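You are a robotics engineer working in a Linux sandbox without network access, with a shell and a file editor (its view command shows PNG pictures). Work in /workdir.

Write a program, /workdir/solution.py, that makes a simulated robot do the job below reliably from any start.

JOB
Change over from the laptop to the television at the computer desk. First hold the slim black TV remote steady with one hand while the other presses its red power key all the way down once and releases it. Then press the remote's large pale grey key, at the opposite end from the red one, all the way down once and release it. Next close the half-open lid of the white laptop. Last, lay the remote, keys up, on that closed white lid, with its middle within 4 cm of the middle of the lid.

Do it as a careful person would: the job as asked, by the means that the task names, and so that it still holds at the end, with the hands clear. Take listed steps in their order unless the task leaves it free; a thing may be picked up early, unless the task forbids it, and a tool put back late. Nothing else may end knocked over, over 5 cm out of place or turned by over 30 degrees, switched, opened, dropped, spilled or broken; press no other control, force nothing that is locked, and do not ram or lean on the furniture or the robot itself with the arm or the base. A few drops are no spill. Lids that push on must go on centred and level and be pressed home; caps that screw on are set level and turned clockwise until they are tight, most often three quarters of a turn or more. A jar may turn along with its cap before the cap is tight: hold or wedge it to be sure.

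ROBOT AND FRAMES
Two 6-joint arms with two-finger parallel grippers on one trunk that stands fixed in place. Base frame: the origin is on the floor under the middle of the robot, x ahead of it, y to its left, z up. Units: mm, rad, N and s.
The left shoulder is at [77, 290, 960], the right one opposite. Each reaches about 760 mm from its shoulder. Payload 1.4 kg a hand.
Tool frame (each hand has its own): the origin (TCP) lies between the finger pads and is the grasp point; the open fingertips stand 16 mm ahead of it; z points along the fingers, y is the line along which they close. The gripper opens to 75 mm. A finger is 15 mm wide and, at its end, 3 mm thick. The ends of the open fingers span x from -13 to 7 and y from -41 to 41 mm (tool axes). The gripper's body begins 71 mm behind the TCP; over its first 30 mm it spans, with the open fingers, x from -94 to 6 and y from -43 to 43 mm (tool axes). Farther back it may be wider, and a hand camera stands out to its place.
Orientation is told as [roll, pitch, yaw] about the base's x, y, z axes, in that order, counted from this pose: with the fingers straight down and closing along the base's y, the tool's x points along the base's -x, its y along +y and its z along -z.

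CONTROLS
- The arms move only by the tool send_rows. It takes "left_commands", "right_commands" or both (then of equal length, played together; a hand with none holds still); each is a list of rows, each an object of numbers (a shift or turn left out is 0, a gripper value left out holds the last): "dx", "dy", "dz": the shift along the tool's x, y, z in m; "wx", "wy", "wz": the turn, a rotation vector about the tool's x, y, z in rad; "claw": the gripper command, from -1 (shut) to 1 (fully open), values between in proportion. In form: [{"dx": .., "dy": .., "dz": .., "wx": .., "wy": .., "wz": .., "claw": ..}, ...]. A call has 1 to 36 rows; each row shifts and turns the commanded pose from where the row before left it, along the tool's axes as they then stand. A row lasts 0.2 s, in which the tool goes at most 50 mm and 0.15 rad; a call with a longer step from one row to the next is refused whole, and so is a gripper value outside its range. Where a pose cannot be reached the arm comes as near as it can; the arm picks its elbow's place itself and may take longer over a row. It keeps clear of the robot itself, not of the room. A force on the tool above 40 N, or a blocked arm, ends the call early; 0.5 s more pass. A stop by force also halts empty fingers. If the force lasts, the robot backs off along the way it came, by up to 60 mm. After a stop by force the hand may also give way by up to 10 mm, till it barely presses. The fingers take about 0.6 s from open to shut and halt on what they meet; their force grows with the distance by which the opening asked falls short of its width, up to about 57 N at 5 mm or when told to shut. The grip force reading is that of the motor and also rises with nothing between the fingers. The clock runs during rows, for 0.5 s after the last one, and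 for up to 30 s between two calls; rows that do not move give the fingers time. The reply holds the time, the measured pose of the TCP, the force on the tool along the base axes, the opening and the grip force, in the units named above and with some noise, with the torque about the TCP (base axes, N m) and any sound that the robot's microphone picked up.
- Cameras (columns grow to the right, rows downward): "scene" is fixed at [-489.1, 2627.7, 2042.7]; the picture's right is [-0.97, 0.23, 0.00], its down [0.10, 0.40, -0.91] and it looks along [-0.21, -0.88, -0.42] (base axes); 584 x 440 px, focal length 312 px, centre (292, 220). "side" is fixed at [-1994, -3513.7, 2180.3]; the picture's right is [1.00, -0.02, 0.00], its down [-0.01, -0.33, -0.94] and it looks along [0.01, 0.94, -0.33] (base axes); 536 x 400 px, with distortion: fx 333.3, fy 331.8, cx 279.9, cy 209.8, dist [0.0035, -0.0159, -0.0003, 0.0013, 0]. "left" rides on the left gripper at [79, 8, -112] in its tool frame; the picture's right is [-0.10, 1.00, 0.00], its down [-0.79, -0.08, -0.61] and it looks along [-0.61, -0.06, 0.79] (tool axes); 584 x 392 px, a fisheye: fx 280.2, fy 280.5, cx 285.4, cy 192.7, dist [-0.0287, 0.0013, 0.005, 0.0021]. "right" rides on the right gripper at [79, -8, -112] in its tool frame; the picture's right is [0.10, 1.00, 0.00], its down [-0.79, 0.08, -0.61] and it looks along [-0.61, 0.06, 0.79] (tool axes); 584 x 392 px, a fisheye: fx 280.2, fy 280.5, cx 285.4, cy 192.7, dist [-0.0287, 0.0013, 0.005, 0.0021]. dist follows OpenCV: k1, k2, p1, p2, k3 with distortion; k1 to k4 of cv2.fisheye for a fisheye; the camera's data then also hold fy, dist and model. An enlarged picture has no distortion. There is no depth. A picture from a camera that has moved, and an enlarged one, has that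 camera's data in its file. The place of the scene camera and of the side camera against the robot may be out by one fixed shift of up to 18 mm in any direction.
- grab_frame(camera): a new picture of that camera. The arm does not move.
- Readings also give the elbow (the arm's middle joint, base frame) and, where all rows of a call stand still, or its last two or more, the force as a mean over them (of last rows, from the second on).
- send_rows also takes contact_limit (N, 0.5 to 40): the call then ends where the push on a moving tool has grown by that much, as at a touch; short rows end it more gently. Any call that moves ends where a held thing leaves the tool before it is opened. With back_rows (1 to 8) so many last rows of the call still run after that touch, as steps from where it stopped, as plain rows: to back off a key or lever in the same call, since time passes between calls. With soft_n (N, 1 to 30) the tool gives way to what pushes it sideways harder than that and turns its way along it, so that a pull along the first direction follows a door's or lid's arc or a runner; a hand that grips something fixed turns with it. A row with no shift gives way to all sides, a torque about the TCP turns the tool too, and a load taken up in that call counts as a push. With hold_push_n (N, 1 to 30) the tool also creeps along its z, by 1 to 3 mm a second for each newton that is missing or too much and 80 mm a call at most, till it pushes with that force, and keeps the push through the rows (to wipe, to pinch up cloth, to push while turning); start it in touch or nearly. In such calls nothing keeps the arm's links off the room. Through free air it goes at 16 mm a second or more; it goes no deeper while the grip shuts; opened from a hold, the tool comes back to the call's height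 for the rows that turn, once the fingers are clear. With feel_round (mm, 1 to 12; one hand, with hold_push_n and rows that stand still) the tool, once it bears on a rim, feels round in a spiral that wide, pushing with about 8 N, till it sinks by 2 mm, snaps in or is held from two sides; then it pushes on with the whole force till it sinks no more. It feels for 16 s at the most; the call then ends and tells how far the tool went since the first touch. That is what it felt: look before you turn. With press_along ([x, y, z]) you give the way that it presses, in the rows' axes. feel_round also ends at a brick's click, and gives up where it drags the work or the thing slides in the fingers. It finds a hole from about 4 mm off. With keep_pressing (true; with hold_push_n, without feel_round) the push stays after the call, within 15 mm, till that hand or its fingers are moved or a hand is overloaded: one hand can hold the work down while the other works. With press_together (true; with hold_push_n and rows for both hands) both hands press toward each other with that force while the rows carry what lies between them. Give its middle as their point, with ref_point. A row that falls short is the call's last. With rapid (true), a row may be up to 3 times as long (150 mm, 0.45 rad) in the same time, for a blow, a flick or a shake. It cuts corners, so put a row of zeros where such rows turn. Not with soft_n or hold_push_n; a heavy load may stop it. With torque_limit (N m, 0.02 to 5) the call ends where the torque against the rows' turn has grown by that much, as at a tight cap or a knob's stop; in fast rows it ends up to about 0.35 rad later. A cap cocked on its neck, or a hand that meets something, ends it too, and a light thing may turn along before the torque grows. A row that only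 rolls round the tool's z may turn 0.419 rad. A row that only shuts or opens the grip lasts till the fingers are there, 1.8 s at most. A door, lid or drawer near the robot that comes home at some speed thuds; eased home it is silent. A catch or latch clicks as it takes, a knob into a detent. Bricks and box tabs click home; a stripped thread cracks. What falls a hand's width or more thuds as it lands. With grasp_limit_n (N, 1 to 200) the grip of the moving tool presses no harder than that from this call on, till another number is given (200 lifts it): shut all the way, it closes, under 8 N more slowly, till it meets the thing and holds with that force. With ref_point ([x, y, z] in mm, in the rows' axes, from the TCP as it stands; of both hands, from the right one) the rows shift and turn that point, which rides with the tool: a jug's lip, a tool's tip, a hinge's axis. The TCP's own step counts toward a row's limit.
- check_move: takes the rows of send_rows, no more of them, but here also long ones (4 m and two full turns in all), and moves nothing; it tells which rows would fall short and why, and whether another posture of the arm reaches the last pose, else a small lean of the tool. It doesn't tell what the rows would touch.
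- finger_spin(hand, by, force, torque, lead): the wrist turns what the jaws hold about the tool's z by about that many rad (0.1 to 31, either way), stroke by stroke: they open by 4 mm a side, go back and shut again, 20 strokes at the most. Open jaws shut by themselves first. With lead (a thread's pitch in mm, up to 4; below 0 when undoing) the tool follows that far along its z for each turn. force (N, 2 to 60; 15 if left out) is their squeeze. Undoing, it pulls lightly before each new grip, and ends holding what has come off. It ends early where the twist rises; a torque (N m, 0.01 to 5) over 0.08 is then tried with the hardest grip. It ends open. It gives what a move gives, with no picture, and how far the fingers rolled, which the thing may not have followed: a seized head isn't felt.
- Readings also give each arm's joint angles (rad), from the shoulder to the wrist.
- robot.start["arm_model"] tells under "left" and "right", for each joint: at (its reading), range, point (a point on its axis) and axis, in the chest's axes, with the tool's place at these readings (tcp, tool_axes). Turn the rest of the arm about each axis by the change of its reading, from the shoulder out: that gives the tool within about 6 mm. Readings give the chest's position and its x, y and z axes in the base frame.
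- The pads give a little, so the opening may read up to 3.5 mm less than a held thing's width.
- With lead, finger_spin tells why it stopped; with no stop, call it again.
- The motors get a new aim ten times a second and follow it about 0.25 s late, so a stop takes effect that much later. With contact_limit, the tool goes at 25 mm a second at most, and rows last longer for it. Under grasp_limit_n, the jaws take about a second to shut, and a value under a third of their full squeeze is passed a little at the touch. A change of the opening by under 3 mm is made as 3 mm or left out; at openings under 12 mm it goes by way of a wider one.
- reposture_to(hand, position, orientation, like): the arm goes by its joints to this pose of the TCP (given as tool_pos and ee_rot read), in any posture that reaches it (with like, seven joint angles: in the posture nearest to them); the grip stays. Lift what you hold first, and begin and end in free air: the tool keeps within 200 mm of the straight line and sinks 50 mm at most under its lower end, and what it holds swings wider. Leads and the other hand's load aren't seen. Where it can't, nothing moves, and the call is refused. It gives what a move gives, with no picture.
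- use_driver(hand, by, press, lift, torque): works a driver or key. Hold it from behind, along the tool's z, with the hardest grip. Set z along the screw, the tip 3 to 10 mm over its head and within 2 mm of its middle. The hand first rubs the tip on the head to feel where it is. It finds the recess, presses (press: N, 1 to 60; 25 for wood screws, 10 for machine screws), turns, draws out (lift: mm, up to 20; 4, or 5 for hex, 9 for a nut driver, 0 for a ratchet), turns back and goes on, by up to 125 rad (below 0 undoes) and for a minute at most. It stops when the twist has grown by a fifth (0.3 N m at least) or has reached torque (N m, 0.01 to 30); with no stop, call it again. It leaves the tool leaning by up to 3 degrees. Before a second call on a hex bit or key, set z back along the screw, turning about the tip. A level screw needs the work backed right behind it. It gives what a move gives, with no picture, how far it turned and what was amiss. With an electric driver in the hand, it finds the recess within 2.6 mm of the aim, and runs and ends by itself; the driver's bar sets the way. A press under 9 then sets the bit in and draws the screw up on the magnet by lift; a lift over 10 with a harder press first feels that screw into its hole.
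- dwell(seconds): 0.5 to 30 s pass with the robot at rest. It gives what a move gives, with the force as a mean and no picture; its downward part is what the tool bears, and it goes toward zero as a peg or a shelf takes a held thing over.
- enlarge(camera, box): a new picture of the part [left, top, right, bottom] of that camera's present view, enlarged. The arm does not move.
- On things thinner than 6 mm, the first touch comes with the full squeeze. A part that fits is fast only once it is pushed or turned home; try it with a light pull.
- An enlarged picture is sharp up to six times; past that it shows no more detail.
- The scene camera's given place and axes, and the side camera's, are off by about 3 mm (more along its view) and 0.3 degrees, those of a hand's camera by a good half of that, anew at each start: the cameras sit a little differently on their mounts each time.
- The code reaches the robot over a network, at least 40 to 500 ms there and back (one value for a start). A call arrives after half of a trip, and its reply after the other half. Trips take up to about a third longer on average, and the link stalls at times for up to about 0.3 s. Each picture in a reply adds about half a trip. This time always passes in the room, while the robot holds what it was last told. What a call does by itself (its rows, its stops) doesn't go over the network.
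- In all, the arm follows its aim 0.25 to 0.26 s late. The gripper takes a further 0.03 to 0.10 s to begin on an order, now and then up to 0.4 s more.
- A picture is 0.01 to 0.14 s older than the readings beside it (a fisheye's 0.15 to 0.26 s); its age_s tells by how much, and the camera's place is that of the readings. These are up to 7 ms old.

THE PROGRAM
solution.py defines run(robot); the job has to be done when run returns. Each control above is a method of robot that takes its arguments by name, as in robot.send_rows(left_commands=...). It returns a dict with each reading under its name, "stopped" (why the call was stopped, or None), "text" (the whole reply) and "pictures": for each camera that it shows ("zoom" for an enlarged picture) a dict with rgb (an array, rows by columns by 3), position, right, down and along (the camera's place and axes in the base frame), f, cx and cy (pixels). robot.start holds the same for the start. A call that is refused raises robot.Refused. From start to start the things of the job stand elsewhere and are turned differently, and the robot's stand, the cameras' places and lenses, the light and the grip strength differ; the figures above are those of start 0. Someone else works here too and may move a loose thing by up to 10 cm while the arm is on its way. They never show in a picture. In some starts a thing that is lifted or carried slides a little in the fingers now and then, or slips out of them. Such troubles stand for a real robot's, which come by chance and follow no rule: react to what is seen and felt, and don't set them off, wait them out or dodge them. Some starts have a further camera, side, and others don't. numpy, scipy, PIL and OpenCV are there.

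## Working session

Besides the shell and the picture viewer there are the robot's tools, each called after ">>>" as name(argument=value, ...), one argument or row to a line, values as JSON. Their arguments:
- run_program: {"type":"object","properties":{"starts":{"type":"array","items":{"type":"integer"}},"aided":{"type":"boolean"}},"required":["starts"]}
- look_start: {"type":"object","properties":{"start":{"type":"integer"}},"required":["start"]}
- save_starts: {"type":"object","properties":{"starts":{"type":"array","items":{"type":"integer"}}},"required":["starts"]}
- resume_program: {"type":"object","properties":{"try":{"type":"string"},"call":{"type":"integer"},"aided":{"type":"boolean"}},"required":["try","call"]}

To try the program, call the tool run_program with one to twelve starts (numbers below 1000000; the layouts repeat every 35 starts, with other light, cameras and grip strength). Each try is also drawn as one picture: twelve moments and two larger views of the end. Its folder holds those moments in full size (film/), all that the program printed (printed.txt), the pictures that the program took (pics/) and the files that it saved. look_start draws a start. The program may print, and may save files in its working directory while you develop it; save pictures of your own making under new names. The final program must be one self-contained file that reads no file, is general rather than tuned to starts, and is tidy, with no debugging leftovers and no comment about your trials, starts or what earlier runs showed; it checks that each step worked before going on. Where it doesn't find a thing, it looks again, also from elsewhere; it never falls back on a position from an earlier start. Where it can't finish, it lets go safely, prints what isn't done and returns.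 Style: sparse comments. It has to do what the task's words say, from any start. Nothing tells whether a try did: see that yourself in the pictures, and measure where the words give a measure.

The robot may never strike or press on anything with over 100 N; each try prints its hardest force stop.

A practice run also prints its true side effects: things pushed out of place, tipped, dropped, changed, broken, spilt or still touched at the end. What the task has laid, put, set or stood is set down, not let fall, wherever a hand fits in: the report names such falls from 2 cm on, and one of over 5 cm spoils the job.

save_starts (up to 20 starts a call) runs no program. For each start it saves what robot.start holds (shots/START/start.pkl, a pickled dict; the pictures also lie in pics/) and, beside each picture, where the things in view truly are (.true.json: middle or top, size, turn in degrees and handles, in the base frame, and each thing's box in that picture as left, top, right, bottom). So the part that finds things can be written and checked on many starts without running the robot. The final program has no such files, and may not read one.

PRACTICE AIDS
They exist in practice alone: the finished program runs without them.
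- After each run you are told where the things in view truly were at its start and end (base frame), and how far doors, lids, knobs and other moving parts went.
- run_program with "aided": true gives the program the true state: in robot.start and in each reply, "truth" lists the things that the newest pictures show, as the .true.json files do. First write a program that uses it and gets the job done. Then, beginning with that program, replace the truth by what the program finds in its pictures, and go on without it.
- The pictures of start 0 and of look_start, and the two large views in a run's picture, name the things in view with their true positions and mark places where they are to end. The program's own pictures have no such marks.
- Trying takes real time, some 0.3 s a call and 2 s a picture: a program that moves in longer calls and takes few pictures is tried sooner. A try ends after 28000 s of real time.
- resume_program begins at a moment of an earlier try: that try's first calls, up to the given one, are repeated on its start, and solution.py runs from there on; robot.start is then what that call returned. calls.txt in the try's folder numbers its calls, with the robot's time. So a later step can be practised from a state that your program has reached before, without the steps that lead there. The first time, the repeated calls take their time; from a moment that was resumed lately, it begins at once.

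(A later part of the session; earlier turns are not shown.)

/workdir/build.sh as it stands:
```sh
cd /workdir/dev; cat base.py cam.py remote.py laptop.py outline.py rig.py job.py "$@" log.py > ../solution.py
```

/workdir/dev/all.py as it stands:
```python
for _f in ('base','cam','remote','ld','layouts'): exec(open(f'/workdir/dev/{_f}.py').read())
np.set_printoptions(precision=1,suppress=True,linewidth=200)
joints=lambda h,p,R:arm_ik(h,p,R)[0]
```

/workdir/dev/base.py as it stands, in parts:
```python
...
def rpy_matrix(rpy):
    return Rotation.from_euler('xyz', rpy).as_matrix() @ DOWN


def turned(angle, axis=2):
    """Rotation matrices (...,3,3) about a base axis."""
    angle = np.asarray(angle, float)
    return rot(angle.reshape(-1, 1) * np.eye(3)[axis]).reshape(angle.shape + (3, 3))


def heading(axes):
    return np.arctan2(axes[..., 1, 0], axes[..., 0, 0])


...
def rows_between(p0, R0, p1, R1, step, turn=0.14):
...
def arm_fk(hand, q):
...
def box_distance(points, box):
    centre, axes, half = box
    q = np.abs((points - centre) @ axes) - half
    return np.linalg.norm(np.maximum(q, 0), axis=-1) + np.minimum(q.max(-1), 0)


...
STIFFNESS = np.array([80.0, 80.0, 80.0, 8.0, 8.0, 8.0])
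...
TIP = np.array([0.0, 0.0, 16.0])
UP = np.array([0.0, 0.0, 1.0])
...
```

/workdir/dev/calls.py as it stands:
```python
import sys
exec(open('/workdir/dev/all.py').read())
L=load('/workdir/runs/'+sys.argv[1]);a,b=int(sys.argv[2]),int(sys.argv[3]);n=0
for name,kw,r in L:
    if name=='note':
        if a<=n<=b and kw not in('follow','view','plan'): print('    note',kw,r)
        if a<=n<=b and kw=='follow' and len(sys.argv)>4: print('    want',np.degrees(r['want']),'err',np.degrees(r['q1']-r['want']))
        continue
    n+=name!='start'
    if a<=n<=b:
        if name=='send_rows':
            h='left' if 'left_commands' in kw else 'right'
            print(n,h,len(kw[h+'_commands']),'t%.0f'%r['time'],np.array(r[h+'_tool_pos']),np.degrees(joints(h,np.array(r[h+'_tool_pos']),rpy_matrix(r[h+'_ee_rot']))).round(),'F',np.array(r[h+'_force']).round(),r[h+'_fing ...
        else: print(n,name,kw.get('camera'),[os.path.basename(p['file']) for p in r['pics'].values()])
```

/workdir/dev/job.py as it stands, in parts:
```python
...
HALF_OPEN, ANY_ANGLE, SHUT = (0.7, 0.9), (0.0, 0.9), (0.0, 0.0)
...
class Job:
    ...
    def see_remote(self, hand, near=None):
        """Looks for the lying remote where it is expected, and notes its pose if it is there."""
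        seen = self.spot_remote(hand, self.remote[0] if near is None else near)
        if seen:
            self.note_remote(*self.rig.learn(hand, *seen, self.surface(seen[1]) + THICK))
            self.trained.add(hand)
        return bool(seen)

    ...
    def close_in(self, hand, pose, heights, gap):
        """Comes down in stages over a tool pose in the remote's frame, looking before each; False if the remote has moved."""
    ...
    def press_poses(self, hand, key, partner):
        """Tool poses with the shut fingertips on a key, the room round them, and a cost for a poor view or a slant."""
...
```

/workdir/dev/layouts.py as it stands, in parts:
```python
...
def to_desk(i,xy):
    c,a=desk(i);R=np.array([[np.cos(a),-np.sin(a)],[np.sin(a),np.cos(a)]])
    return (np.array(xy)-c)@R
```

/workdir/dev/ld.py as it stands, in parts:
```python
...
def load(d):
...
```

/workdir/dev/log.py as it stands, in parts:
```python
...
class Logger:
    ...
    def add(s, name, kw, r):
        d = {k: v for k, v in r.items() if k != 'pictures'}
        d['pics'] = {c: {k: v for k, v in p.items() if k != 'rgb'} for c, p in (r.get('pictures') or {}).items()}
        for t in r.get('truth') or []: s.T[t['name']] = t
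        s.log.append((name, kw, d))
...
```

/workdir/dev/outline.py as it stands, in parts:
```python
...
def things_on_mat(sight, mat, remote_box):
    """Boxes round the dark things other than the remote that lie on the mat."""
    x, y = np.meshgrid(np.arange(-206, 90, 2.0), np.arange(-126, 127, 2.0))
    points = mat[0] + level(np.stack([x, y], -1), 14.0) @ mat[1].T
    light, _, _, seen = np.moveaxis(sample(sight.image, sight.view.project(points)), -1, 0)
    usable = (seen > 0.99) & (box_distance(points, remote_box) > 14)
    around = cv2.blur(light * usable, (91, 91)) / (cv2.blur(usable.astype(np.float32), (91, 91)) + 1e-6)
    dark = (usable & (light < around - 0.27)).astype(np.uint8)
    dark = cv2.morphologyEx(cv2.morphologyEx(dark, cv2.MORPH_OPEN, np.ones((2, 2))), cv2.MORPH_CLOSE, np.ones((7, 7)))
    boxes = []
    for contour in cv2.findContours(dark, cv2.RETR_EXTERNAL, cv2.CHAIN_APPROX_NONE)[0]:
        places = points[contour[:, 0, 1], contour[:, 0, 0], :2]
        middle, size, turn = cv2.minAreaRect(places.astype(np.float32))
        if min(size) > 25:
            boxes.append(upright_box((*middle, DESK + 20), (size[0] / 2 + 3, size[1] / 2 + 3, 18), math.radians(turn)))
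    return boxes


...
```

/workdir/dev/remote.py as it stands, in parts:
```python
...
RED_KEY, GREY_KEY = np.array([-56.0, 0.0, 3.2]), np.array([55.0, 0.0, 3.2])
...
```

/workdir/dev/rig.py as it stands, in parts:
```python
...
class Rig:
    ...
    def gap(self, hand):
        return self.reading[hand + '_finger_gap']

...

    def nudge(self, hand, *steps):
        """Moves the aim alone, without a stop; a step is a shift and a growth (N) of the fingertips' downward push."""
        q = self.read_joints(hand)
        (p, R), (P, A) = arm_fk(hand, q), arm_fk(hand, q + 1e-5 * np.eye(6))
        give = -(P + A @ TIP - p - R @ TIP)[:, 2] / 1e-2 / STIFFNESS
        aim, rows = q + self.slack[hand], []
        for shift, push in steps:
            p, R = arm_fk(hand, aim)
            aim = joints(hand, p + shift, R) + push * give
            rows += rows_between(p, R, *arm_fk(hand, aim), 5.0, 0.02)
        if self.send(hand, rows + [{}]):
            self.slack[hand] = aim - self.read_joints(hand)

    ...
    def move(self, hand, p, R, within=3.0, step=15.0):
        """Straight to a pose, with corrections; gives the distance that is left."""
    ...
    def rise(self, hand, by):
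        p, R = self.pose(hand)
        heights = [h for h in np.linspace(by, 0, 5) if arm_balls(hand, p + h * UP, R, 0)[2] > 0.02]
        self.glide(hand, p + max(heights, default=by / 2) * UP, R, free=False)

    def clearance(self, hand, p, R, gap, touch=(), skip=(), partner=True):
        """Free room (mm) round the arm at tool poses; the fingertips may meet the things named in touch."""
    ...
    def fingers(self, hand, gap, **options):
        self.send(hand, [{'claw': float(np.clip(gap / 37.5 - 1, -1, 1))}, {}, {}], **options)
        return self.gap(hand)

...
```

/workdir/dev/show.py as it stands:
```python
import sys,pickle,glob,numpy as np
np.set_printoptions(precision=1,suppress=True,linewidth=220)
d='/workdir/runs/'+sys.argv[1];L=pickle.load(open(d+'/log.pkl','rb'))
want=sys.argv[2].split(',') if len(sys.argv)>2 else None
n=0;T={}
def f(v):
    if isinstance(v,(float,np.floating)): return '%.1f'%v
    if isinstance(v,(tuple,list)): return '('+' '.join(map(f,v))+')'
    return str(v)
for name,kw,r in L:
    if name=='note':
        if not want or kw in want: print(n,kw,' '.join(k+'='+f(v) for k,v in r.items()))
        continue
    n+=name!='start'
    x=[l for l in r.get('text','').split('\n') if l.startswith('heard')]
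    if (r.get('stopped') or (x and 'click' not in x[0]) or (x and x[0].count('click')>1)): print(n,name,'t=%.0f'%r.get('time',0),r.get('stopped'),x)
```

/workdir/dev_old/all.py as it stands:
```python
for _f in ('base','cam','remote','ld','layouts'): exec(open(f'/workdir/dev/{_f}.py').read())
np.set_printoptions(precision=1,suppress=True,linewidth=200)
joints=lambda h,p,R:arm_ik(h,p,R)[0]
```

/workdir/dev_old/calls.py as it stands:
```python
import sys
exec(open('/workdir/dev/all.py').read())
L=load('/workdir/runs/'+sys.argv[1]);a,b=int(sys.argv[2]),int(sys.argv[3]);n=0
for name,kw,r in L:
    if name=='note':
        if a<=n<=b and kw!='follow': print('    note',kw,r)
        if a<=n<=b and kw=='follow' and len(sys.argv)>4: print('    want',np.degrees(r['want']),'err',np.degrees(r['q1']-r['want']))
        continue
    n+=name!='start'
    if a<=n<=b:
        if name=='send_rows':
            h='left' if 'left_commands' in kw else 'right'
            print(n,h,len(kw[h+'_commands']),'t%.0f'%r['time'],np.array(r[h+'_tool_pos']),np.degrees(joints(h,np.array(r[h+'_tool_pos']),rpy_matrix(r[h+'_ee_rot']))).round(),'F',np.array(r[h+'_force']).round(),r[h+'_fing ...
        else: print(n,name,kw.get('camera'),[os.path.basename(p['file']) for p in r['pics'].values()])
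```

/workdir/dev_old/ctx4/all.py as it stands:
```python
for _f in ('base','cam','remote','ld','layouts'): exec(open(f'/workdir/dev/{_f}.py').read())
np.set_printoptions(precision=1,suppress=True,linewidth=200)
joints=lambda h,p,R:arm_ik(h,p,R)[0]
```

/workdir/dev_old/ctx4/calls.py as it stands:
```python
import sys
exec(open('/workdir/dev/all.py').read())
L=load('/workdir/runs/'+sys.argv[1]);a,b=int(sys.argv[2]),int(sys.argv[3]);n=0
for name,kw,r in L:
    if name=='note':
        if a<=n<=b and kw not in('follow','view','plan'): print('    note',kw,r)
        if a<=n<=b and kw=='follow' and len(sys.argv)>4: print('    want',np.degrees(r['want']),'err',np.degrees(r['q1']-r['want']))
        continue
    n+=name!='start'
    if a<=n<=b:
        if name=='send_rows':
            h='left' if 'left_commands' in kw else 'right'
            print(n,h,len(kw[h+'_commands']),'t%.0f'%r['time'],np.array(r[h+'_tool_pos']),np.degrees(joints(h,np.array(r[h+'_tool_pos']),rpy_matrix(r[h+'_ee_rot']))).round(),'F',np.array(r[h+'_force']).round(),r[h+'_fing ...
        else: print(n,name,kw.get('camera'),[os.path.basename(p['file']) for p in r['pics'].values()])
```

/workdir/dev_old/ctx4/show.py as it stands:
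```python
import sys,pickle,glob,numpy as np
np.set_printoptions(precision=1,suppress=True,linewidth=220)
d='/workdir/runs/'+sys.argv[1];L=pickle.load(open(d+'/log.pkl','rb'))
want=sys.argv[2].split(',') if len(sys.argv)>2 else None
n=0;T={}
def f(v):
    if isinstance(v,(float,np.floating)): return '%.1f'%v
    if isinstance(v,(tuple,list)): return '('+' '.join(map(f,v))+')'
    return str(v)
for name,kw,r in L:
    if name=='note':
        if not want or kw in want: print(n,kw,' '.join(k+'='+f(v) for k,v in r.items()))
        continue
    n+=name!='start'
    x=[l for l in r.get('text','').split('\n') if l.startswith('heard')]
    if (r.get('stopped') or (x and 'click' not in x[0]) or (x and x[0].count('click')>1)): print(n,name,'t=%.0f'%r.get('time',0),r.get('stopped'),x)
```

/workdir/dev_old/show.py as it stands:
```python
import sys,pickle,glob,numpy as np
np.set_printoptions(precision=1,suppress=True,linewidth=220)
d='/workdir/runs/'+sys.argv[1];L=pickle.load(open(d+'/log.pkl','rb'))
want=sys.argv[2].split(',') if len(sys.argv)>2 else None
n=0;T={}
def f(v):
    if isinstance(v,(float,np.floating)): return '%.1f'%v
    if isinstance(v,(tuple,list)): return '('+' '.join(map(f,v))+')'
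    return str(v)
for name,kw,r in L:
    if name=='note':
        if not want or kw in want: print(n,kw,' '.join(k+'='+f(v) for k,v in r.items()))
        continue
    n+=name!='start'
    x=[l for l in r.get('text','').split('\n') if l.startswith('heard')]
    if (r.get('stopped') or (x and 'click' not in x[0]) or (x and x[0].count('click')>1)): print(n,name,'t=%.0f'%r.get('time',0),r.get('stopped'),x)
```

>>> run_program(
  starts=[36,38,41,44,49,68],
)

```text
start 36: the program ran to its end; ended at 372 s after 155 calls; force stops 0; side effects: none; picture: runs/019_start36/film.png
truly, at the start (base frame, mm): tv remote middle [341.0, -153.0, 751.0], turned 80.0 degrees; tv remote power key middle [286.0, -143.0, 760.0], slid to -0.0 (shut 0.0, open 2.0); tv remote source key middle [395.0, -163.0, 760.0], slid to -0.0 (shut 0.0, open 2.0); white laptop lid middle [518.0, 124.0, 823.0], turned to 44.7 degrees (shut 0.0, open 110.0); white laptop middle [497.0, 101.0, 745.0], turned -33.0 degrees; black bottle cap middle [422.0, -269.0, 981.0], turned -45.0 degrees; clear sports bottle middle [422.0, -269.0, 856.0], turned -45.0 degrees; grey mouse pad middle [306.0, -218.0, 741.0], turned -47.0 degrees; computer mouse middle [269.0, -269.0, 760.0], turned -45.0 degrees; monitor power key middle [537.0, -301.0, 806.0], slid to -0.0 (shut 0.0, open 2.0); black charger middle [497.0, -298.0, 756.0], turned -35.0 degrees; small grey cup middle [492.0, -421.0, 765.0], turned -45.0 degrees; tied charging lead middle [591.0, -308.0, 751.0], turned 41.0 degrees; monitor middle [740.0, -120.0, 943.0], turned -133.0 degrees
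truly, at the end (base frame, mm): tv remote middle [296.0, -65.0, 751.0], turned 39.0 degrees; tv remote power key middle [260.0, -21.0, 760.0], slid to -0.0 (shut 0.0, open 2.0); tv remote source key middle [331.0, -107.0, 760.0], slid to -0.0 (shut 0.0, open 2.0); white laptop lid middle [502.0, 99.0, 754.0], turned to -0.0 degrees (shut 0.0, open 110.0); white laptop middle [497.0, 101.0, 745.0], turned -33.0 degrees; black bottle cap middle [422.0, -268.0, 981.0], turned -45.0 degrees; clear sports bottle middle [422.0, -268.0, 856.0], turned -45.0 degrees; computer mouse middle [269.0, -269.0, 760.0], turned -45.0 degrees; grey mouse pad middle [306.0, -218.0, 741.0], turned -47.0 degrees; black charger middle [496.0, -298.0, 756.0], turned -35.0 degrees; small grey cup middle [492.0, -421.0, 765.0], turned -45.0 degrees; crumpled tissue middle [290.0, -597.0, 746.0], its own corners [[189.0, -529.0, 744.0], [252.0, -709.0, 740.0], [393.0, -662.0, 742.0], [328.0, -484.0, 750.0]], 97% lying open
truly, parts that move: tv remote power key slides from 0 (shut) to 2 (open) mm: -0 at the start, -0 to 2 on the way, -0 at the end; tv remote source key slides from 0 (shut) to 2 (open) mm: -0 at the start, -0 to 2 on the way, -0 at the end; white laptop lid turns from 0 (shut) to 110 (open) degrees: 44.7 at the start, -0 to 44.7 on the way, -0 at the end; monitor power key slides from 0 (shut) to 2 (open) mm: -0 at the start, -0 to -0 on the way, -0 at the end
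Not done: close the lid, lay the remote on the lid (the lid is not shut).

start 38: the program ran to its end; ended at 33 s after 25 calls; force stops 0; side effects: none; picture: runs/019_start38/film.png
truly, at the start (base frame, mm): tv remote middle [562.0, -156.0, 751.0], turned 102.0 degrees; badge press middle [-3980.0, -210.0, 895.0], turned 90.0 degrees; white laptop lid middle [598.0, 75.0, 823.0], turned to 44.7 degrees (shut 0.0, open 110.0); white laptop middle [579.0, 99.0, 745.0], turned -131.0 degrees
truly, at the end (base frame, mm): tv remote middle [562.0, -156.0, 751.0], turned 102.0 degrees; badge press middle [-3980.0, -210.0, 895.0], turned 90.0 degrees; tv remote power key middle [507.0, -168.0, 760.0], slid to -0.0 (shut 0.0, open 2.0); tv remote source key middle [616.0, -144.0, 760.0], slid to -0.0 (shut 0.0, open 2.0); white laptop lid middle [598.0, 75.0, 823.0], turned to 44.7 degrees (shut 0.0, open 110.0); white laptop middle [579.0, 99.0, 745.0], turned -131.0 degrees; earbud case middle [560.0, 390.0, 760.0], turned -70.0 degrees
truly, parts that move: white laptop lid turns from 0 (shut) to 110 (open) degrees: 44.7 at the start, 44.7 to 44.7 on the way, 44.7 at the end; tv remote power key slides from 0 (shut) to 2 (open) mm: -0 at the start, -0 to -0 on the way, -0 at the end; tv remote source key slides from 0 (shut) to 2 (open) mm: -0 at the start, -0 to -0 on the way, -0 at the end
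Not done: press the red key, press the grey key, close the lid, lay the remote on the lid (there is no room for both hands at the remote).

start 41: the program ran to its end; ended at 46 s after 28 calls; force stops 0; side effects: none; picture: runs/019_start41/film.png
truly, at the start (base frame, mm): tv remote middle [588.0, -196.0, 751.0], turned 94.0 degrees; badge press middle [-4030.0, -260.0, 895.0], turned 90.0 degrees; white laptop lid middle [493.0, 77.0, 823.0], turned to 44.7 degrees (shut 0.0, open 110.0); white laptop middle [520.0, 62.0, 745.0], turned 69.0 degrees; earbud case middle [510.0, 340.0, 760.0], turned -70.0 degrees; grey mouse pad middle [621.0, -288.0, 741.0], turned -3.0 degrees; cracker middle [564.0, 350.0, 765.0], turned -74.0 degrees; black bottle cap middle [738.0, -242.0, 981.0], turned 0.0 degrees; computer mouse middle [630.0, -350.0, 760.0], turned 0.0 degrees; cracker middle [564.0, 350.0, 757.0], turned -76.0 degrees; cracker middle [564.0, 350.0, 748.0], turned -78.0 degrees; cracker tray middle [563.0, 355.0, 752.0], turned -78.0 degrees; clear sports bottle middle [738.0, -242.0, 856.0], turned 0.0 degrees
truly, at the end (base frame, mm): tv remote middle [588.0, -196.0, 751.0], turned 94.0 degrees; badge press middle [-4030.0, -260.0, 895.0], turned 90.0 degrees; tv remote power key middle [532.0, -199.0, 760.0], slid to -0.0 (shut 0.0, open 2.0); tv remote source key middle [643.0, -193.0, 760.0], slid to -0.0 (shut 0.0, open 2.0); white laptop lid middle [493.0, 77.0, 823.0], turned to 44.7 degrees (shut 0.0, open 110.0); white laptop middle [520.0, 62.0, 745.0], turned 69.0 degrees; earbud case middle [510.0, 340.0, 760.0], turned -70.0 degrees; cracker middle [564.0, 350.0, 765.0], turned -74.0 degrees; cracker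 middle [564.0, 350.0, 757.0], turned -76.0 degrees; cracker middle [564.0, 350.0, 748.0], turned -78.0 degrees; cracker tray middle [563.0, 355.0, 752.0], turned -78.0 degrees; cracker middle [539.0, 467.0, 754.0], turned -78.0 degrees; yellow cracker pack middle [529.0, 513.0, 756.0], turned -78.0 degrees
truly, parts that move: white laptop lid turns from 0 (shut) to 110 (open) degrees: 44.7 at the start, 44.7 to 44.7 on the way, 44.7 at the end; tv remote power key slides from 0 (shut) to 2 (open) mm: -0 at the start, -0 to -0 on the way, -0 at the end; tv remote source key slides from 0 (shut) to 2 (open) mm: -0 at the start, -0 to -0 on the way, -0 at the end
Not done: press the red key, press the grey key, close the lid, lay the remote on the lid (there is no room for both hands at the remote).

start 44: the program ran to its end; ended at 410 s after 161 calls; force stops 0; side effects: none; picture: runs/019_start44/film.png
truly, at the start (base frame, mm): tv remote middle [611.0, -117.0, 751.0], turned 36.0 degrees; badge press middle [-3930.0, -60.0, 895.0], turned 90.0 degrees; white laptop lid middle [613.0, 227.0, 823.0], turned to 44.7 degrees (shut 0.0, open 110.0); white laptop middle [612.0, 196.0, 745.0], turned 7.0 degrees
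truly, at the end (base frame, mm): tv remote middle [544.0, -92.0, 751.0], turned 0.0 degrees; badge press middle [-3930.0, -60.0, 895.0], turned 90.0 degrees; tv remote power key middle [545.0, -36.0, 760.0], slid to -0.0 (shut 0.0, open 2.0); tv remote source key middle [544.0, -147.0, 760.0], slid to -0.0 (shut 0.0, open 2.0); white laptop lid middle [617.0, 197.0, 754.0], turned to -0.0 degrees (shut 0.0, open 110.0); white laptop middle [612.0, 196.0, 745.0], turned 8.0 degrees
truly, parts that move: white laptop lid turns from 0 (shut) to 110 (open) degrees: 44.7 at the start, -0 to 44.7 on the way, -0 at the end; tv remote power key slides from 0 (shut) to 2 (open) mm: -0 at the start, -0 to 2 on the way, -0 at the end; tv remote source key slides from 0 (shut) to 2 (open) mm: -0 at the start, -0 to 2 on the way, -0 at the end
Not done: close the lid, lay the remote on the lid (the lid is not shut).

start 49: the program ran to its end; ended at 369 s after 158 calls; force stops 0; side effects: none; picture: runs/019_start49/film.png
truly, at the start (base frame, mm): tv remote middle [381.0, -207.0, 751.0], turned 72.0 degrees; badge press middle [-2893.0, 3018.0, 895.0], turned 45.0 degrees; tv remote power key middle [328.0, -189.0, 760.0], slid to -0.0 (shut 0.0, open 2.0); tv remote source key middle [433.0, -224.0, 760.0], slid to -0.0 (shut 0.0, open 2.0); white laptop lid middle [573.0, 13.0, 823.0], turned to 44.7 degrees (shut 0.0, open 110.0); white laptop middle [593.0, 36.0, 745.0], turned 148.0 degrees; black bottle cap middle [492.0, -339.0, 981.0], turned -45.0 degrees; grey mouse pad middle [377.0, -289.0, 741.0], turned -47.0 degrees; clear sports bottle middle [492.0, -339.0, 856.0], turned -45.0 degrees; computer mouse middle [340.0, -339.0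, 760.0], turned -45.0 degrees; black charger middle [567.0, -369.0, 756.0], turned -35.0 degrees
truly, at the end (base frame, mm): tv remote middle [235.0, -212.0, 751.0], turned 1.0 degrees; badge press middle [-2893.0, 3018.0, 895.0], turned 45.0 degrees; tv remote power key middle [234.0, -156.0, 760.0], slid to -0.0 (shut 0.0, open 2.0); tv remote source key middle [235.0, -267.0, 760.0], slid to -0.0 (shut 0.0, open 2.0); white laptop lid middle [589.0, 39.0, 754.0], turned to -0.0 degrees (shut 0.0, open 110.0); white laptop middle [593.0, 36.0, 745.0], turned 148.0 degrees; black bottle cap middle [493.0, -339.0, 981.0], turned -45.0 degrees; clear sports bottle middle [493.0, -339.0, 856.0], turned -45.0 degrees; computer mouse middle [340.0, -339.0, 760.0], turned -45.0 degrees; grey mouse pad middle [377.0, -289.0, 741.0], turned -48.0 degrees; black charger middle [567.0, -369.0, 756.0], turned -35.0 degrees
truly, parts that move: tv remote power key slides from 0 (shut) to 2 (open) mm: -0 at the start, -0 to 2 on the way, -0 at the end; tv remote source key slides from 0 (shut) to 2 (open) mm: -0 at the start, -0 to 2 on the way, -0 at the end; white laptop lid turns from 0 (shut) to 110 (open) degrees: 44.7 at the start, -0 to 44.7 on the way, -0 at the end
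Not done: close the lid, lay the remote on the lid (the lid is not shut).

start 68: the program ran to its end; ended at 342 s after 143 calls; force stops 0; side effects: none; picture: runs/019_start68/film.png
truly, at the start (base frame, mm): tv remote middle [480.0, -212.0, 751.0], turned 27.0 degrees; badge press middle [-4080.0, -210.0, 895.0], turned 90.0 degrees; white laptop lid middle [531.0, 101.0, 823.0], turned to 44.7 degrees (shut 0.0, open 110.0); white laptop middle [501.0, 105.0, 745.0], turned -89.0 degrees; earbud case middle [460.0, 390.0, 760.0], turned -70.0 degrees; computer mouse middle [580.0, -300.0, 760.0], turned 0.0 degrees
truly, at the end (base frame, mm): tv remote middle [395.0, -211.0, 751.0], turned -3.0 degrees; badge press middle [-4080.0, -210.0, 895.0], turned 90.0 degrees; tv remote power key middle [397.0, -155.0, 760.0], slid to -0.0 (shut 0.0, open 2.0); tv remote source key middle [393.0, -266.0, 760.0], slid to -0.0 (shut 0.0, open 2.0); white laptop lid middle [502.0, 100.0, 754.0], turned to -0.0 degrees (shut 0.0, open 110.0); white laptop middle [501.0, 105.0, 745.0], turned -89.0 degrees; earbud case middle [460.0, 390.0, 760.0], turned -70.0 degrees; cracker middle [514.0, 400.0, 765.0], turned -74.0 degrees; cracker middle [514.0, 400.0, 757.0], turned -76.0 degrees; cracker middle [514.0, 400.0, 748.0], turned -78.0 degrees; cracker tray middle [513.0, 405.0, 752.0], turned -78.0 degrees; black bottle cap middle [688.0, -192.0, 981.0], turned 0.0 degrees; cracker middle [489.0, 517.0, 754.0], turned -78.0 degrees; computer mouse middle [580.0, -300.0, 760.0], turned 0.0 degrees
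truly, parts that move: white laptop lid turns from 0 (shut) to 110 (open) degrees: 44.7 at the start, -0 to 44.7 on the way, -0 at the end; tv remote power key slides from 0 (shut) to 2 (open) mm: -0 at the start, -0 to 2 on the way, -0 at the end; tv remote source key slides from 0 (shut) to 2 (open) mm: -0 at the start, -0 to 2 on the way, -0 at the end
Not done: close the lid, lay the remote on the lid (the lid is not shut).
```

```bash
cd /workdir && python3 dev/show.py 019_start36 shape,lidleg,lid,set,down,down+,up,press | cut -c1-150 | head -70; for s in 38 41; do python3 dev/show.py 019_start$s shape; python3 - <<E
exec(open('/workdir/dev/all.py').read())
L=pickle.load(open('runs/019_start$s/log.pkl','rb'))
for n,k,r in L:
    if k=='boxes':
        for nm,b in r['boxes'].items(): print(nm,to_desk($s,b[0][:2]),round(np.degrees(heading(b[1]))),b[2])
E
done
```

```text
16 shape name=mat pose=[ 303.8 -214.4   -0.8] share=79.6
20 shape name=laptop pose=[498.7 106.4  -2.1   0.8] share=80.6
42 set at=[-0.2  0.4  0.2] push=1.2
58 press room=30.7 cost=2.6
64 down at=[-1.3 -0.3 13.4] clicks=0
65 down at=[-1.8  0.3 10.7] clicks=0
66 down at=[-2.2 -0.1  8.4] clicks=0
67 down at=[-1.9  0.3  6.7] clicks=0
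68 down at=[-2.4  0.1  2.7] clicks=0
69 down+ at=[-2.3  1.2 -4.9] clicks=1
71 up clicks=2
77 press room=47.0 cost=0.7
83 down at=[ 0.   2.3 13.9] clicks=2
84 down at=[-0.   3.2 13.9] clicks=2
85 down at=[-0.1  4.1 13.3] clicks=2
86 down at=[ 0.2  2.  10.8] clicks=2
87 down at=[ 0.1 -0.   8.6] clicks=2
88 down at=[0.3 0.1 7.7] clicks=2
89 down at=[0.1 0.8 6.8] clicks=2
90 down at=[0.4 2.4 6.3] clicks=2
91 down+ at=[-0.5  2.  -5.3] clicks=3
93 up clicks=3
97 shape name=laptop pose=[499.1 104.8  -2.2   0.8] share=80.8
97 lid hand=left worth=32.9 u=0 r=165
101 lidleg height=5.4 at=[-3.1 -1.8  5.4] f=(-1.1 0.8 2.9)
102 lidleg height=-2.7 at=[-2.  -1.8 -2.7] f=(1.9 -0.8 5.1)
103 lidleg height=-3.7 at=[-2.3 -1.8 -3.7] f=(-1.2 2.1 8.7)
108 shape name=laptop pose=[497.9 106.3  -2.1   0.6] share=73.2
108 lid hand=left worth=35.1 u=0 r=165
112 lidleg height=0.8 at=[-1.2 -4.9  0.8] f=(0.0 0.7 1.6)
113 lidleg height=-3.3 at=[-1.7 -4.6 -3.3] f=(1.6 -0.8 5.2)
114 lidleg height=-4.3 at=[-1.7 -4.5 -4.3] f=(-1.1 1.6 8.9)
119 shape name=laptop pose=[498.1 107.4  -2.2   0.6] share=73.6
119 lid hand=left worth=37.2 u=0 r=165
123 lidleg height=0.8 at=[-1.7 -4.6  0.8] f=(0.1 -0.3 1.2)
124 lidleg height=-2.9 at=[-1.5 -4.  -2.9] f=(1.8 -0.4 5.7)
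125 lidleg height=-3.9 at=[-1.8 -4.  -3.9] f=(-3.0 0.7 9.2)
130 shape name=laptop pose=[499.4 109.1  -2.2   0.6] share=71.9
130 lid hand=left worth=41.8 u=0 r=165
134 lidleg height=4.8 at=[-0.5 -1.   4.8] f=(-0.1 0.2 2.8)
135 lidleg height=-4.1 at=[-0.5 -2.4 -4.1] f=(-2.8 2.5 1.9)
136 lidleg height=-5.0 at=[-0.7 -2.2 -5. ] f=(-5.0 3.6 6.5)
142 shape name=laptop pose=[499.8 106.3  -2.1   0.5] share=72.5
142 lid hand=left worth=43.5 u=-50 r=165
146 lidleg height=4.0 at=[-0.2 -1.7  4. ] f=(0.6 0.2 1.1)
147 lidleg height=-4.4 at=[ 0.3 -0.6 -4.4] f=(0.0 -0.5 3.1)
148 lidleg height=-5.0 at=[ 0.3 -0.7 -5. ] f=(1.7 -0.9 6.7)
153 shape name=laptop pose=[497.8 106.5  -2.1   0.6] share=72.5
16 shape name=mat pose=[ 670.9 -245.7   -0. ] share=65.2
20 shape name=laptop pose=[583.9  93.4   2.4   0.8] share=84.2
desk [-671.  238.] 0 [2000. 2000.  742.]
remote [-107.9   71. ] 12 [73.5 19.  10.5]
back [268.1  -9.4] -2 [200. 140. 150.]
rear [379.6 -24.2] -2 [ 200. 1500.  250.]
base [-87.1 331.4] 138 [102.5 156.    5. ]
lid [-65.6 311.8] 138 [102.5 156.    3. ]
thing 0 [-112.5   16.2] 8 [53.3 24.7 18. ]
thing 1 [ 10.2 -70.2] 88 [49. 42. 18.]
19 shape name=mat pose=[ 634.2 -282.1   -0. ] share=66.2
23 shape name=laptop pose=[519.5  69.3  -0.3   0.8] share=93.1
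desk [-621.  288.] 0 [2000. 2000.  742.]
remote [-24.9  98.2] 5 [73.5 19.  10.5]
back [281.4  10.5] -1 [200. 140. 150.]
rear [393.1  -1.7] -1 [ 200. 1500.  250.]
base [-101.5  357.3] -18 [102.5 156.    5. ]
lid [-129.6  366.5] -18 [102.5 156.    3. ]
thing 0 [-33.4  56.4] 2 [95.3 17.5 18. ]
thing 1 [ 22.1 -51.3] 89 [50. 37. 18.]
```

```bash
cd /workdir && for s in 44 49 68; do python3 dev/show.py 019_start$s set,down+,up,press | cut -c1-150 ; done; python3 dev/calls.py 019_start36 66 72; cat runs/019_start36/calls.txt | sed -n 68,74p | cut -c1-600
```

```text
47 set at=[-1.2  0.1 -1.1] push=1.2
48 set at=[-1.9 -0.1 -1.9] push=2.4
65 press room=41.6 cost=1.7
77 down+ at=[-2.7 -2.6 -9.1] clicks=1
79 up clicks=1
85 press room=47.1 cost=0.7
95 down+ at=[-0.  -0.1 -3.6] clicks=2
97 up clicks=2
107 send_rows t=213 None ['heard: thud']
36 send_rows t=48 stopped in row 6 (left hand): the held thing left the tool; the commanded pose is now the measured one []
59 set at=[-2.   0.8  0.2] push=1.2
60 set at=[-1.6  0.7 -0.7] push=2.4
63 press room=24.0 cost=6.7
73 send_rows t=109 None ['heard: click, click']
73 down+ at=[-0.4 -0.5 -2.1] clicks=2
75 up clicks=2
80 press room=36.2 cost=0.7
89 send_rows t=138 None ['heard: click, click']
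89 down+ at=[ 1.7 -2.8 -3.5] clicks=4
91 up clicks=4
41 set at=[1.2 1.  0.9] push=1.2
53 press room=39.9 cost=2.6
61 down+ at=[-2.2 -2.  -3.8] clicks=1
63 up clicks=1
69 press room=47.0 cost=0.7
78 down+ at=[-0.4 -0.5 -2.7] clicks=2
80 up clicks=2
66 left 2 t108 [247.3 -21.6 798.1] [ -47.   21.  142.  -12.  -14. -102.] F [-1.  1.  1.] 0.0  
    note down {'at': array([-2.2, -0.1,  8.4]), 'clicks': 0}
67 left 2 t109 [247.8 -21.6 796.4] [ -47.   21.  142.  -13.  -14. -102.] F [1. 1. 3.] 0.0  
    note down {'at': array([-1.9,  0.3,  6.7]), 'clicks': 0}
68 left 2 t110 [247.3 -21.4 792.4] [ -47.   22.  142.  -13.  -14. -102.] F [-2.  2.  2.] 0.0  
    note down {'at': array([-2.4,  0.1,  2.7]), 'clicks': 0}
69 left 13 t113 [248.3 -20.9 784.7] [ -47.   24.  142.  -14.  -13. -101.] F [-0. -1.  6.] 0.0  ['heard: click']
    note down+ {'at': array([-2.3,  1.2, -4.9]), 'clicks': 1}
70 left 17 t117 [246.2 -21.9 809.6] [ -48.   18.  141.   -7.  -13. -102.] F [-1.  1. -3.] 0.0  ['heard: click']
71 left 3 t119 [248.1 -23.6 843.3] [ -48.   12.  138.    1.  -13. -102.] F [ 4. -2. -3.] 0.0  
    note up {'clicks': 2}
72 left 36 t127 [ 304.2  300.  1087.7] [  2. -15.  94.  76.  -4.  -0.] F [-3. -1. -5.] 0.0  
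68 110.2 s send_rows
69 113.4 s send_rows
70 117.4 s send_rows
71 118.6 s send_rows
72 127.2 s send_rows
73 128.4 s send_rows
74 129.9 s send_rows
```

```bash
cd /workdir
python3 - <<'E'
s=open('/workdir/dev/rig.py').read()
s=s.replace('def nudge(self, hand, *steps):','def nudge(self, hand, *steps, pace=5.0):')
s=s.replace('rows += rows_between(p, R, *arm_fk(hand, aim), 5.0, 0.02)','rows += rows_between(p, R, *arm_fk(hand, aim), pace, min(pace / 250, 0.14))')
open('/workdir/dev/rig.py','w').write(s)
E
cat > dev/e9.py <<'E'


def _press(self, hand, key):
    rig, (origin, axes) = self.rig, self.remote
    if rig.gap(hand) > 4: rig.fingers(hand, 0)
    p, R, room, cost = self.press_poses(hand, key, partner=True)
    room = np.minimum(room, rig.clearance(hand, p + 45 * UP, R, 0.0))
    i = np.argmax(np.minimum(room, 38) - cost)
    R0 = R[i]; R = turned(-heading(axes)) @ R[i]
    pose = key - R @ (TIP + np.clip(-30 * R[2], -1, 1) * (4, 2, 0)), R
    if not self.close_in(hand, pose, (45, 23, 13), 0.0): return False
    name = 'tv remote power key' if key is RED_KEY else 'tv remote source key'
    out = {}
    for rep in range(4):
        if rep: self.close_in(hand, pose, (30, 23, 13)[::2] + (13,), 0.0) if 0 else None
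        for prof in 'ABC':
            target = self.remote[0] + turned(heading(self.remote[1])) @ pose[0]
            rig.move(hand, target + 13 * UP, R0, step=9.0)
            before = rig.clicks
            for _ in range(12):
                off = rig.pose(hand)[0] - target
                if off[2] < 6.5 or rig.clicks > before: break
                rig.nudge(hand, (np.r_[-0.5 * off[:2], -2.0], 0))
            c0 = rig.clicks
            if prof == 'A': rig.nudge(hand, (-7 * UP, 0), (0, 7), pace=5.0)
            if prof == 'B': rig.nudge(hand, (-7 * UP, 7), pace=45.0)
            if prof == 'C': rig.nudge(hand, (-7 * UP, 7), pace=18.0)
            c1 = rig.clicks; at = (rig.pose(hand)[0] - target) @ self.remote[1]
            d = rig.robot.T.get(name, {}).get('now')
            rig.nudge(hand, (30 * UP, -7), pace={'A': 5.0, 'B': 45.0, 'C': 18.0}[prof])
            out.setdefault(prof, []).append('%d%d%d:%s(%.0f %.0f %.0f)' % (c0 - before, c1 - c0, rig.clicks - c1, d, *at))
        self.see_remote(hand)
    for k, v in out.items(): print(name[10:15], k, *v)
    rig.rise(hand, 30)
    return True
Job.press = _press
def _none(self): pass
Job.close_lid = Job.lay_remote = _none
E
python3 - <<'E'
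s=open('/workdir/dev/outline.py').read()
s=s.replace("if min(size) > 25:","if min(size) > 25 and (light - around)[contour[:, 0, 1].min():contour[:, 0, 1].max(), contour[:, 0, 0].min():contour[:, 0, 0].max()].min() < -0.7 and box_distance(np.r_[middle, 756], remote_box) > 45:")
open('/workdir/dev/outline_tmp.py','w').write(s)
E
bash build.sh e9.py
```

```text
(no output)
```

>>> run_program(
  starts=[49,36,44],
  aided=true,
)

```text
start 49: the program ran to its end; ended at 346 s after 270 calls; force stops 1, the hardest at 40 N; side effects: none; picture: runs/020_start49/film.png
truly, at the start (base frame, mm): tv remote middle [381.0, -207.0, 751.0], turned 72.0 degrees; badge press middle [-2893.0, 3018.0, 895.0], turned 45.0 degrees; tv remote power key middle [328.0, -189.0, 760.0], slid to -0.0 (shut 0.0, open 2.0); tv remote source key middle [433.0, -224.0, 760.0], slid to -0.0 (shut 0.0, open 2.0); white laptop lid middle [573.0, 13.0, 823.0], turned to 44.7 degrees (shut 0.0, open 110.0); white laptop middle [593.0, 36.0, 745.0], turned 148.0 degrees; black bottle cap middle [492.0, -339.0, 981.0], turned -45.0 degrees; grey mouse pad middle [377.0, -289.0, 741.0], turned -47.0 degrees; clear sports bottle middle [492.0, -339.0, 856.0], turned -45.0 degrees; computer mouse middle [340.0, -339.0, 760.0], turned -45.0 degrees; black charger middle [567.0, -369.0, 756.0], turned -35.0 degrees
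truly, at the end (base frame, mm): tv remote middle [287.0, -151.0, 751.0], turned -22.0 degrees; badge press middle [-2893.0, 3018.0, 895.0], turned 45.0 degrees; tv remote power key middle [308.0, -99.0, 760.0], slid to -0.0 (shut 0.0, open 2.0); tv remote source key middle [266.0, -202.0, 760.0], slid to -0.0 (shut 0.0, open 2.0); white laptop lid middle [573.0, 13.0, 823.0], turned to 44.7 degrees (shut 0.0, open 110.0); white laptop middle [593.0, 36.0, 745.0], turned 148.0 degrees; black bottle cap middle [492.0, -339.0, 981.0], turned -45.0 degrees; clear sports bottle middle [492.0, -339.0, 856.0], turned -45.0 degrees; computer mouse middle [339.0, -339.0, 760.0], turned -45.0 degrees; grey mouse pad middle [377.0, -289.0, 741.0], turned -47.0 degrees; black charger middle [567.0, -369.0, 756.0], turned -35.0 degrees
truly, parts that move: tv remote power key slides from 0 (shut) to 2 (open) mm: -0 at the start, -0 to 2 on the way, -0 at the end; tv remote source key slides from 0 (shut) to 2 (open) mm: -0 at the start, -0 to 2 on the way, -0 at the end; white laptop lid turns from 0 (shut) to 110 (open) degrees: 44.7 at the start, 44.7 to 44.7 on the way, 44.7 at the end; monitor power key slides from 0 (shut) to 2 (open) mm: -0 at the start, -0 to -0 on the way, -0 at the end
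power A 010:2.0(-0 1 -2) 010:2.0(0 1 -3) 010:2.0(-1 1 -2) 011:2.0(-1 -0 -2)
power B 010:2.0(-2 -1 -1) 010:2.0(-4 -1 -3) 010:2.0(-3 -1 -2) 040:1.0(-4 0 1)
power C 010:2.0(-1 0 -1) 020:2.0(-2 0 -3) 010:2.0(-2 -1 -2) 010:2.0(-3 -0 -2)
sourc A 011:2.0(1 -0 -3) 010:2.0(2 -2 -4) 010:2.0(0 -1 -3) 011:2.0(1 -0 -3)
sourc B 020:2.0(6 -7 -3) 020:-0.0(10 -8 -6) 010:2.0(7 -6 -4) 020:2.0(6 -5 -4)
sourc C 010:2.0(5 -5 -3) 010:2.0(5 -6 -4) 010:2.0(5 -5 -3) 010:2.0(6 -5 -4)

start 36: the program ran to its end; ended at 370 s after 262 calls; force stops 1, the hardest at 40 N; side effects: none; picture: runs/020_start36/film.png
truly, at the start (base frame, mm): tv remote middle [341.0, -153.0, 751.0], turned 80.0 degrees; tv remote power key middle [286.0, -143.0, 760.0], slid to -0.0 (shut 0.0, open 2.0); tv remote source key middle [395.0, -163.0, 760.0], slid to -0.0 (shut 0.0, open 2.0); white laptop lid middle [518.0, 124.0, 823.0], turned to 44.7 degrees (shut 0.0, open 110.0); white laptop middle [497.0, 101.0, 745.0], turned -33.0 degrees; black bottle cap middle [422.0, -269.0, 981.0], turned -45.0 degrees; clear sports bottle middle [422.0, -269.0, 856.0], turned -45.0 degrees; grey mouse pad middle [306.0, -218.0, 741.0], turned -47.0 degrees; computer mouse middle [269.0, -269.0, 760.0], turned -45.0 degrees; monitor power key middle [537.0, -301.0, 806.0], slid to -0.0 (shut 0.0, open 2.0); black charger middle [497.0, -298.0, 756.0], turned -35.0 degrees; small grey cup middle [492.0, -421.0, 765.0], turned -45.0 degrees; tied charging lead middle [591.0, -308.0, 751.0], turned 41.0 degrees; monitor middle [740.0, -120.0, 943.0], turned -133.0 degrees
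truly, at the end (base frame, mm): tv remote middle [296.0, -68.0, 751.0], turned 38.0 degrees; tv remote power key middle [262.0, -24.0, 760.0], slid to -0.0 (shut 0.0, open 2.0); tv remote source key middle [330.0, -112.0, 760.0], slid to -0.0 (shut 0.0, open 2.0); white laptop lid middle [518.0, 124.0, 823.0], turned to 44.7 degrees (shut 0.0, open 110.0); white laptop middle [497.0, 101.0, 745.0], turned -33.0 degrees; black bottle cap middle [421.0, -268.0, 981.0], turned -45.0 degrees; clear sports bottle middle [421.0, -268.0, 856.0], turned -45.0 degrees; computer mouse middle [269.0, -269.0, 760.0], turned -45.0 degrees; grey mouse pad middle [306.0, -218.0, 741.0], turned -47.0 degrees; black charger middle [496.0, -298.0, 756.0], turned -35.0 degrees; small grey cup middle [492.0, -421.0, 765.0], turned -45.0 degrees; crumpled tissue middle [290.0, -597.0, 746.0], its own corners [[189.0, -529.0, 744.0], [252.0, -709.0, 740.0], [393.0, -662.0, 742.0], [328.0, -484.0, 750.0]], 97% lying open; tied charging lead middle [591.0, -308.0, 751.0], turned 41.0 degrees
truly, parts that move: tv remote power key slides from 0 (shut) to 2 (open) mm: -0 at the start, -0 to 2 on the way, -0 at the end; tv remote source key slides from 0 (shut) to 2 (open) mm: -0 at the start, -0 to 2 on the way, -0 at the end; white laptop lid turns from 0 (shut) to 110 (open) degrees: 44.7 at the start, 44.7 to 44.7 on the way, 44.7 at the end; monitor power key slides from 0 (shut) to 2 (open) mm: -0 at the start, -0 to -0 on the way, -0 at the end
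power A 011:2.0(-5 2 -6) 012:2.0(-4 0 -6) 012:2.0(-5 1 -5) 021:2.0(-6 2 -5)
power B 000:-0.0(-11 1 -8) 020:2.0(-8 1 -7) 020:2.0(-8 1 -6) 000:-0.0(-13 0 -8)
power C 020:2.0(-6 2 -6) 010:0.4(-11 2 -9) 020:-0.0(-10 -0 -8) 000:-0.0(-12 1 -8)
sourc A 010:2.0(-1 -1 -6) 010:2.0(-0 -1 -6) 010:2.0(-1 1 -6) 010:2.0(-2 -1 -6)
sourc B 040:1.0(-0 -3 -4) 010:2.0(-3 -1 -6) 010:2.0(-3 -2 -6) 010:2.0(-2 -3 -6)
sourc C 010:2.0(-2 -1 -5) 010:2.0(-3 -2 -6) 010:2.0(-2 3 -6) 010:2.0(-2 -1 -6)

start 44: the program ran to its end; ended at 512 s after 321 calls; force stops 1, the hardest at 40 N; side effects: none; picture: runs/020_start44/film.png
truly, at the start (base frame, mm): tv remote middle [611.0, -117.0, 751.0], turned 36.0 degrees; badge press middle [-3930.0, -60.0, 895.0], turned 90.0 degrees; white laptop lid middle [613.0, 227.0, 823.0], turned to 44.7 degrees (shut 0.0, open 110.0); white laptop middle [612.0, 196.0, 745.0], turned 7.0 degrees
truly, at the end (base frame, mm): tv remote middle [546.0, -52.0, 751.0], turned -2.0 degrees; badge press middle [-3930.0, -60.0, 895.0], turned 90.0 degrees; tv remote source key middle [544.0, -107.0, 760.0], slid to -0.0 (shut 0.0, open 2.0); white laptop lid middle [610.0, 247.0, 837.0], turned to 57.2 degrees (shut 0.0, open 110.0); white laptop middle [611.0, 199.0, 745.0], turned 7.0 degrees
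truly, parts that move: white laptop lid turns from 0 (shut) to 110 (open) degrees: 44.7 at the start, 44.7 to 57.2 on the way, 57.2 at the end; tv remote power key slides from 0 (shut) to 2 (open) mm: -0 at the start, -0 to 2 on the way, -0 at the end; tv remote source key slides from 0 (shut) to 2 (open) mm: -0 at the start, -0 to 2 on the way, -0 at the end
power A 010:-0.0(-8 -6 -8) 014:2.0(-2 -2 -8) 010:-0.0(-9 -7 -10) 010:-0.0(-8 -4 -10)
power B 010:2.0(-6 -6 -8) 011:2.0(-6 -6 -9) 020:-0.0(-8 -5 -10) 010:2.0(-6 -6 -9)
power C 020:2.0(-6 -6 -8) 011:2.0(-4 -3 -8) 000:-0.0(-10 -8 -10) 020:1.7(-9 -8 -10)
sourc A 012:2.0(0 -0 -5) 012:2.0(1 -1 -5) 012:2.0(1 -5 -5) 014:2.0(0 -1 -5)
sourc B 010:2.0(2 -6 -5) 010:2.0(3 -5 -5) 010:2.0(2 -6 -5) 040:1.8(1 -4 -2)
sourc C 010:2.0(3 -6 -5) 010:2.0(2 -4 -5) 010:2.0(3 -5 -5) 010:2.0(4 -6 -4)
```

```bash
cd /workdir && cat > tmp/t4.py <<'E'
exec(open('/workdir/dev/all.py').read())
np.set_printoptions(precision=2)
for s in (49,36,44):
    L=load(f'/workdir/runs/020_start{s}');n=0;seen=set();lid=44.7
    for name,kw,r in L:
        if name=='note': continue
        n+=name!='start'
        for t in r.get('truth') or []:
            if t['name']=='white laptop lid' and abs(t['now']-lid)>.5: lid=t['now'];print('lid',n,lid,name,list(kw)[:1],r.get('left_tool_pos'),r.get('stopped'))
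        if r.get('stopped'): print(n,r['stopped'][:100])
        if name=='send_rows' and 'click' in r['text']:
            h='left' if 'left_commands' in kw else 'right'
            p,R=np.array(r[h+'_tool_pos']),rpy_matrix(r[h+'_ee_rot']);k=(h,tuple((p/60).round()))
            if k in seen: continue
            seen.add(k);q=joints(h,p,R);P,A=arm_fk(h,q+1e-5*np.eye(6));J=((P+A@TIP-p-R@TIP)/1e-5).T/1000
            C=J@np.diag(1/STIFFNESS)@J.T*1000;K=np.linalg.inv(C);c=C[:,2]/C[2,2]
            print(s,n,h,'tilt',round(np.degrees(np.arccos(-R[2,2]))),'Czz %.1f'%C[2,2],'drift %.2f'%np.hypot(*c[:2]),*['| l=%.1f Fz %.2f ratio %.2f'%(l,F[2],np.hypot(*F[:2])/F[2]) for l in (0,.5) for F in [K@(UP*(1-l)+l*c)]])
E
python3 tmp/t4.py
```

```text
49 75 left tilt 10 Czz 3.6 drift 0.54 | l=0.0 Fz 0.32 ratio 0.25 | l=0.5 Fz 0.30 ratio 0.14
158 stopped in row 2 (left hand): the force on the tool passed its limit at 40 N (the readings are from 
49 188 right tilt 10 Czz 1.1 drift 2.26 | l=0.0 Fz 1.80 ratio 0.22 | l=0.5 Fz 1.37 ratio 0.14
49 189 right tilt 9 Czz 1.2 drift 2.01 | l=0.0 Fz 1.51 ratio 0.22 | l=0.5 Fz 1.18 ratio 0.14
49 215 right tilt 9 Czz 0.9 drift 2.18 | l=0.0 Fz 1.80 ratio 0.17 | l=0.5 Fz 1.48 ratio 0.10
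36 72 left tilt 38 Czz 5.6 drift 0.95 | l=0.0 Fz 1.09 ratio 0.92 | l=0.5 Fz 0.63 ratio 0.79
36 73 left tilt 39 Czz 5.9 drift 0.90 | l=0.0 Fz 1.02 ratio 0.97 | l=0.5 Fz 0.59 ratio 0.84
36 174 right tilt 8 Czz 1.7 drift 0.63 | l=0.0 Fz 0.63 ratio 0.16 | l=0.5 Fz 0.60 ratio 0.08
182 stopped in row 2 (right hand): the force on the tool passed its limit at 40 N (the readings are from
48 stopped in row 4 (left hand): the held thing left the tool; the commanded pose is now the measured o
lid 52 57.2 send_rows ['left_commands'] [575.1, 183.1, 1183.1] None
44 96 left tilt 28 Czz 5.8 drift 0.74 | l=0.0 Fz 0.29 ratio 0.54 | l=0.5 Fz 0.23 ratio 0.34
44 216 right tilt 11 Czz 4.5 drift 0.83 | l=0.0 Fz 0.32 ratio 0.37 | l=0.5 Fz 0.27 ratio 0.22
304 stopped in row 2 (right hand): the force on the tool passed its limit at 40 N (the readings are from
```

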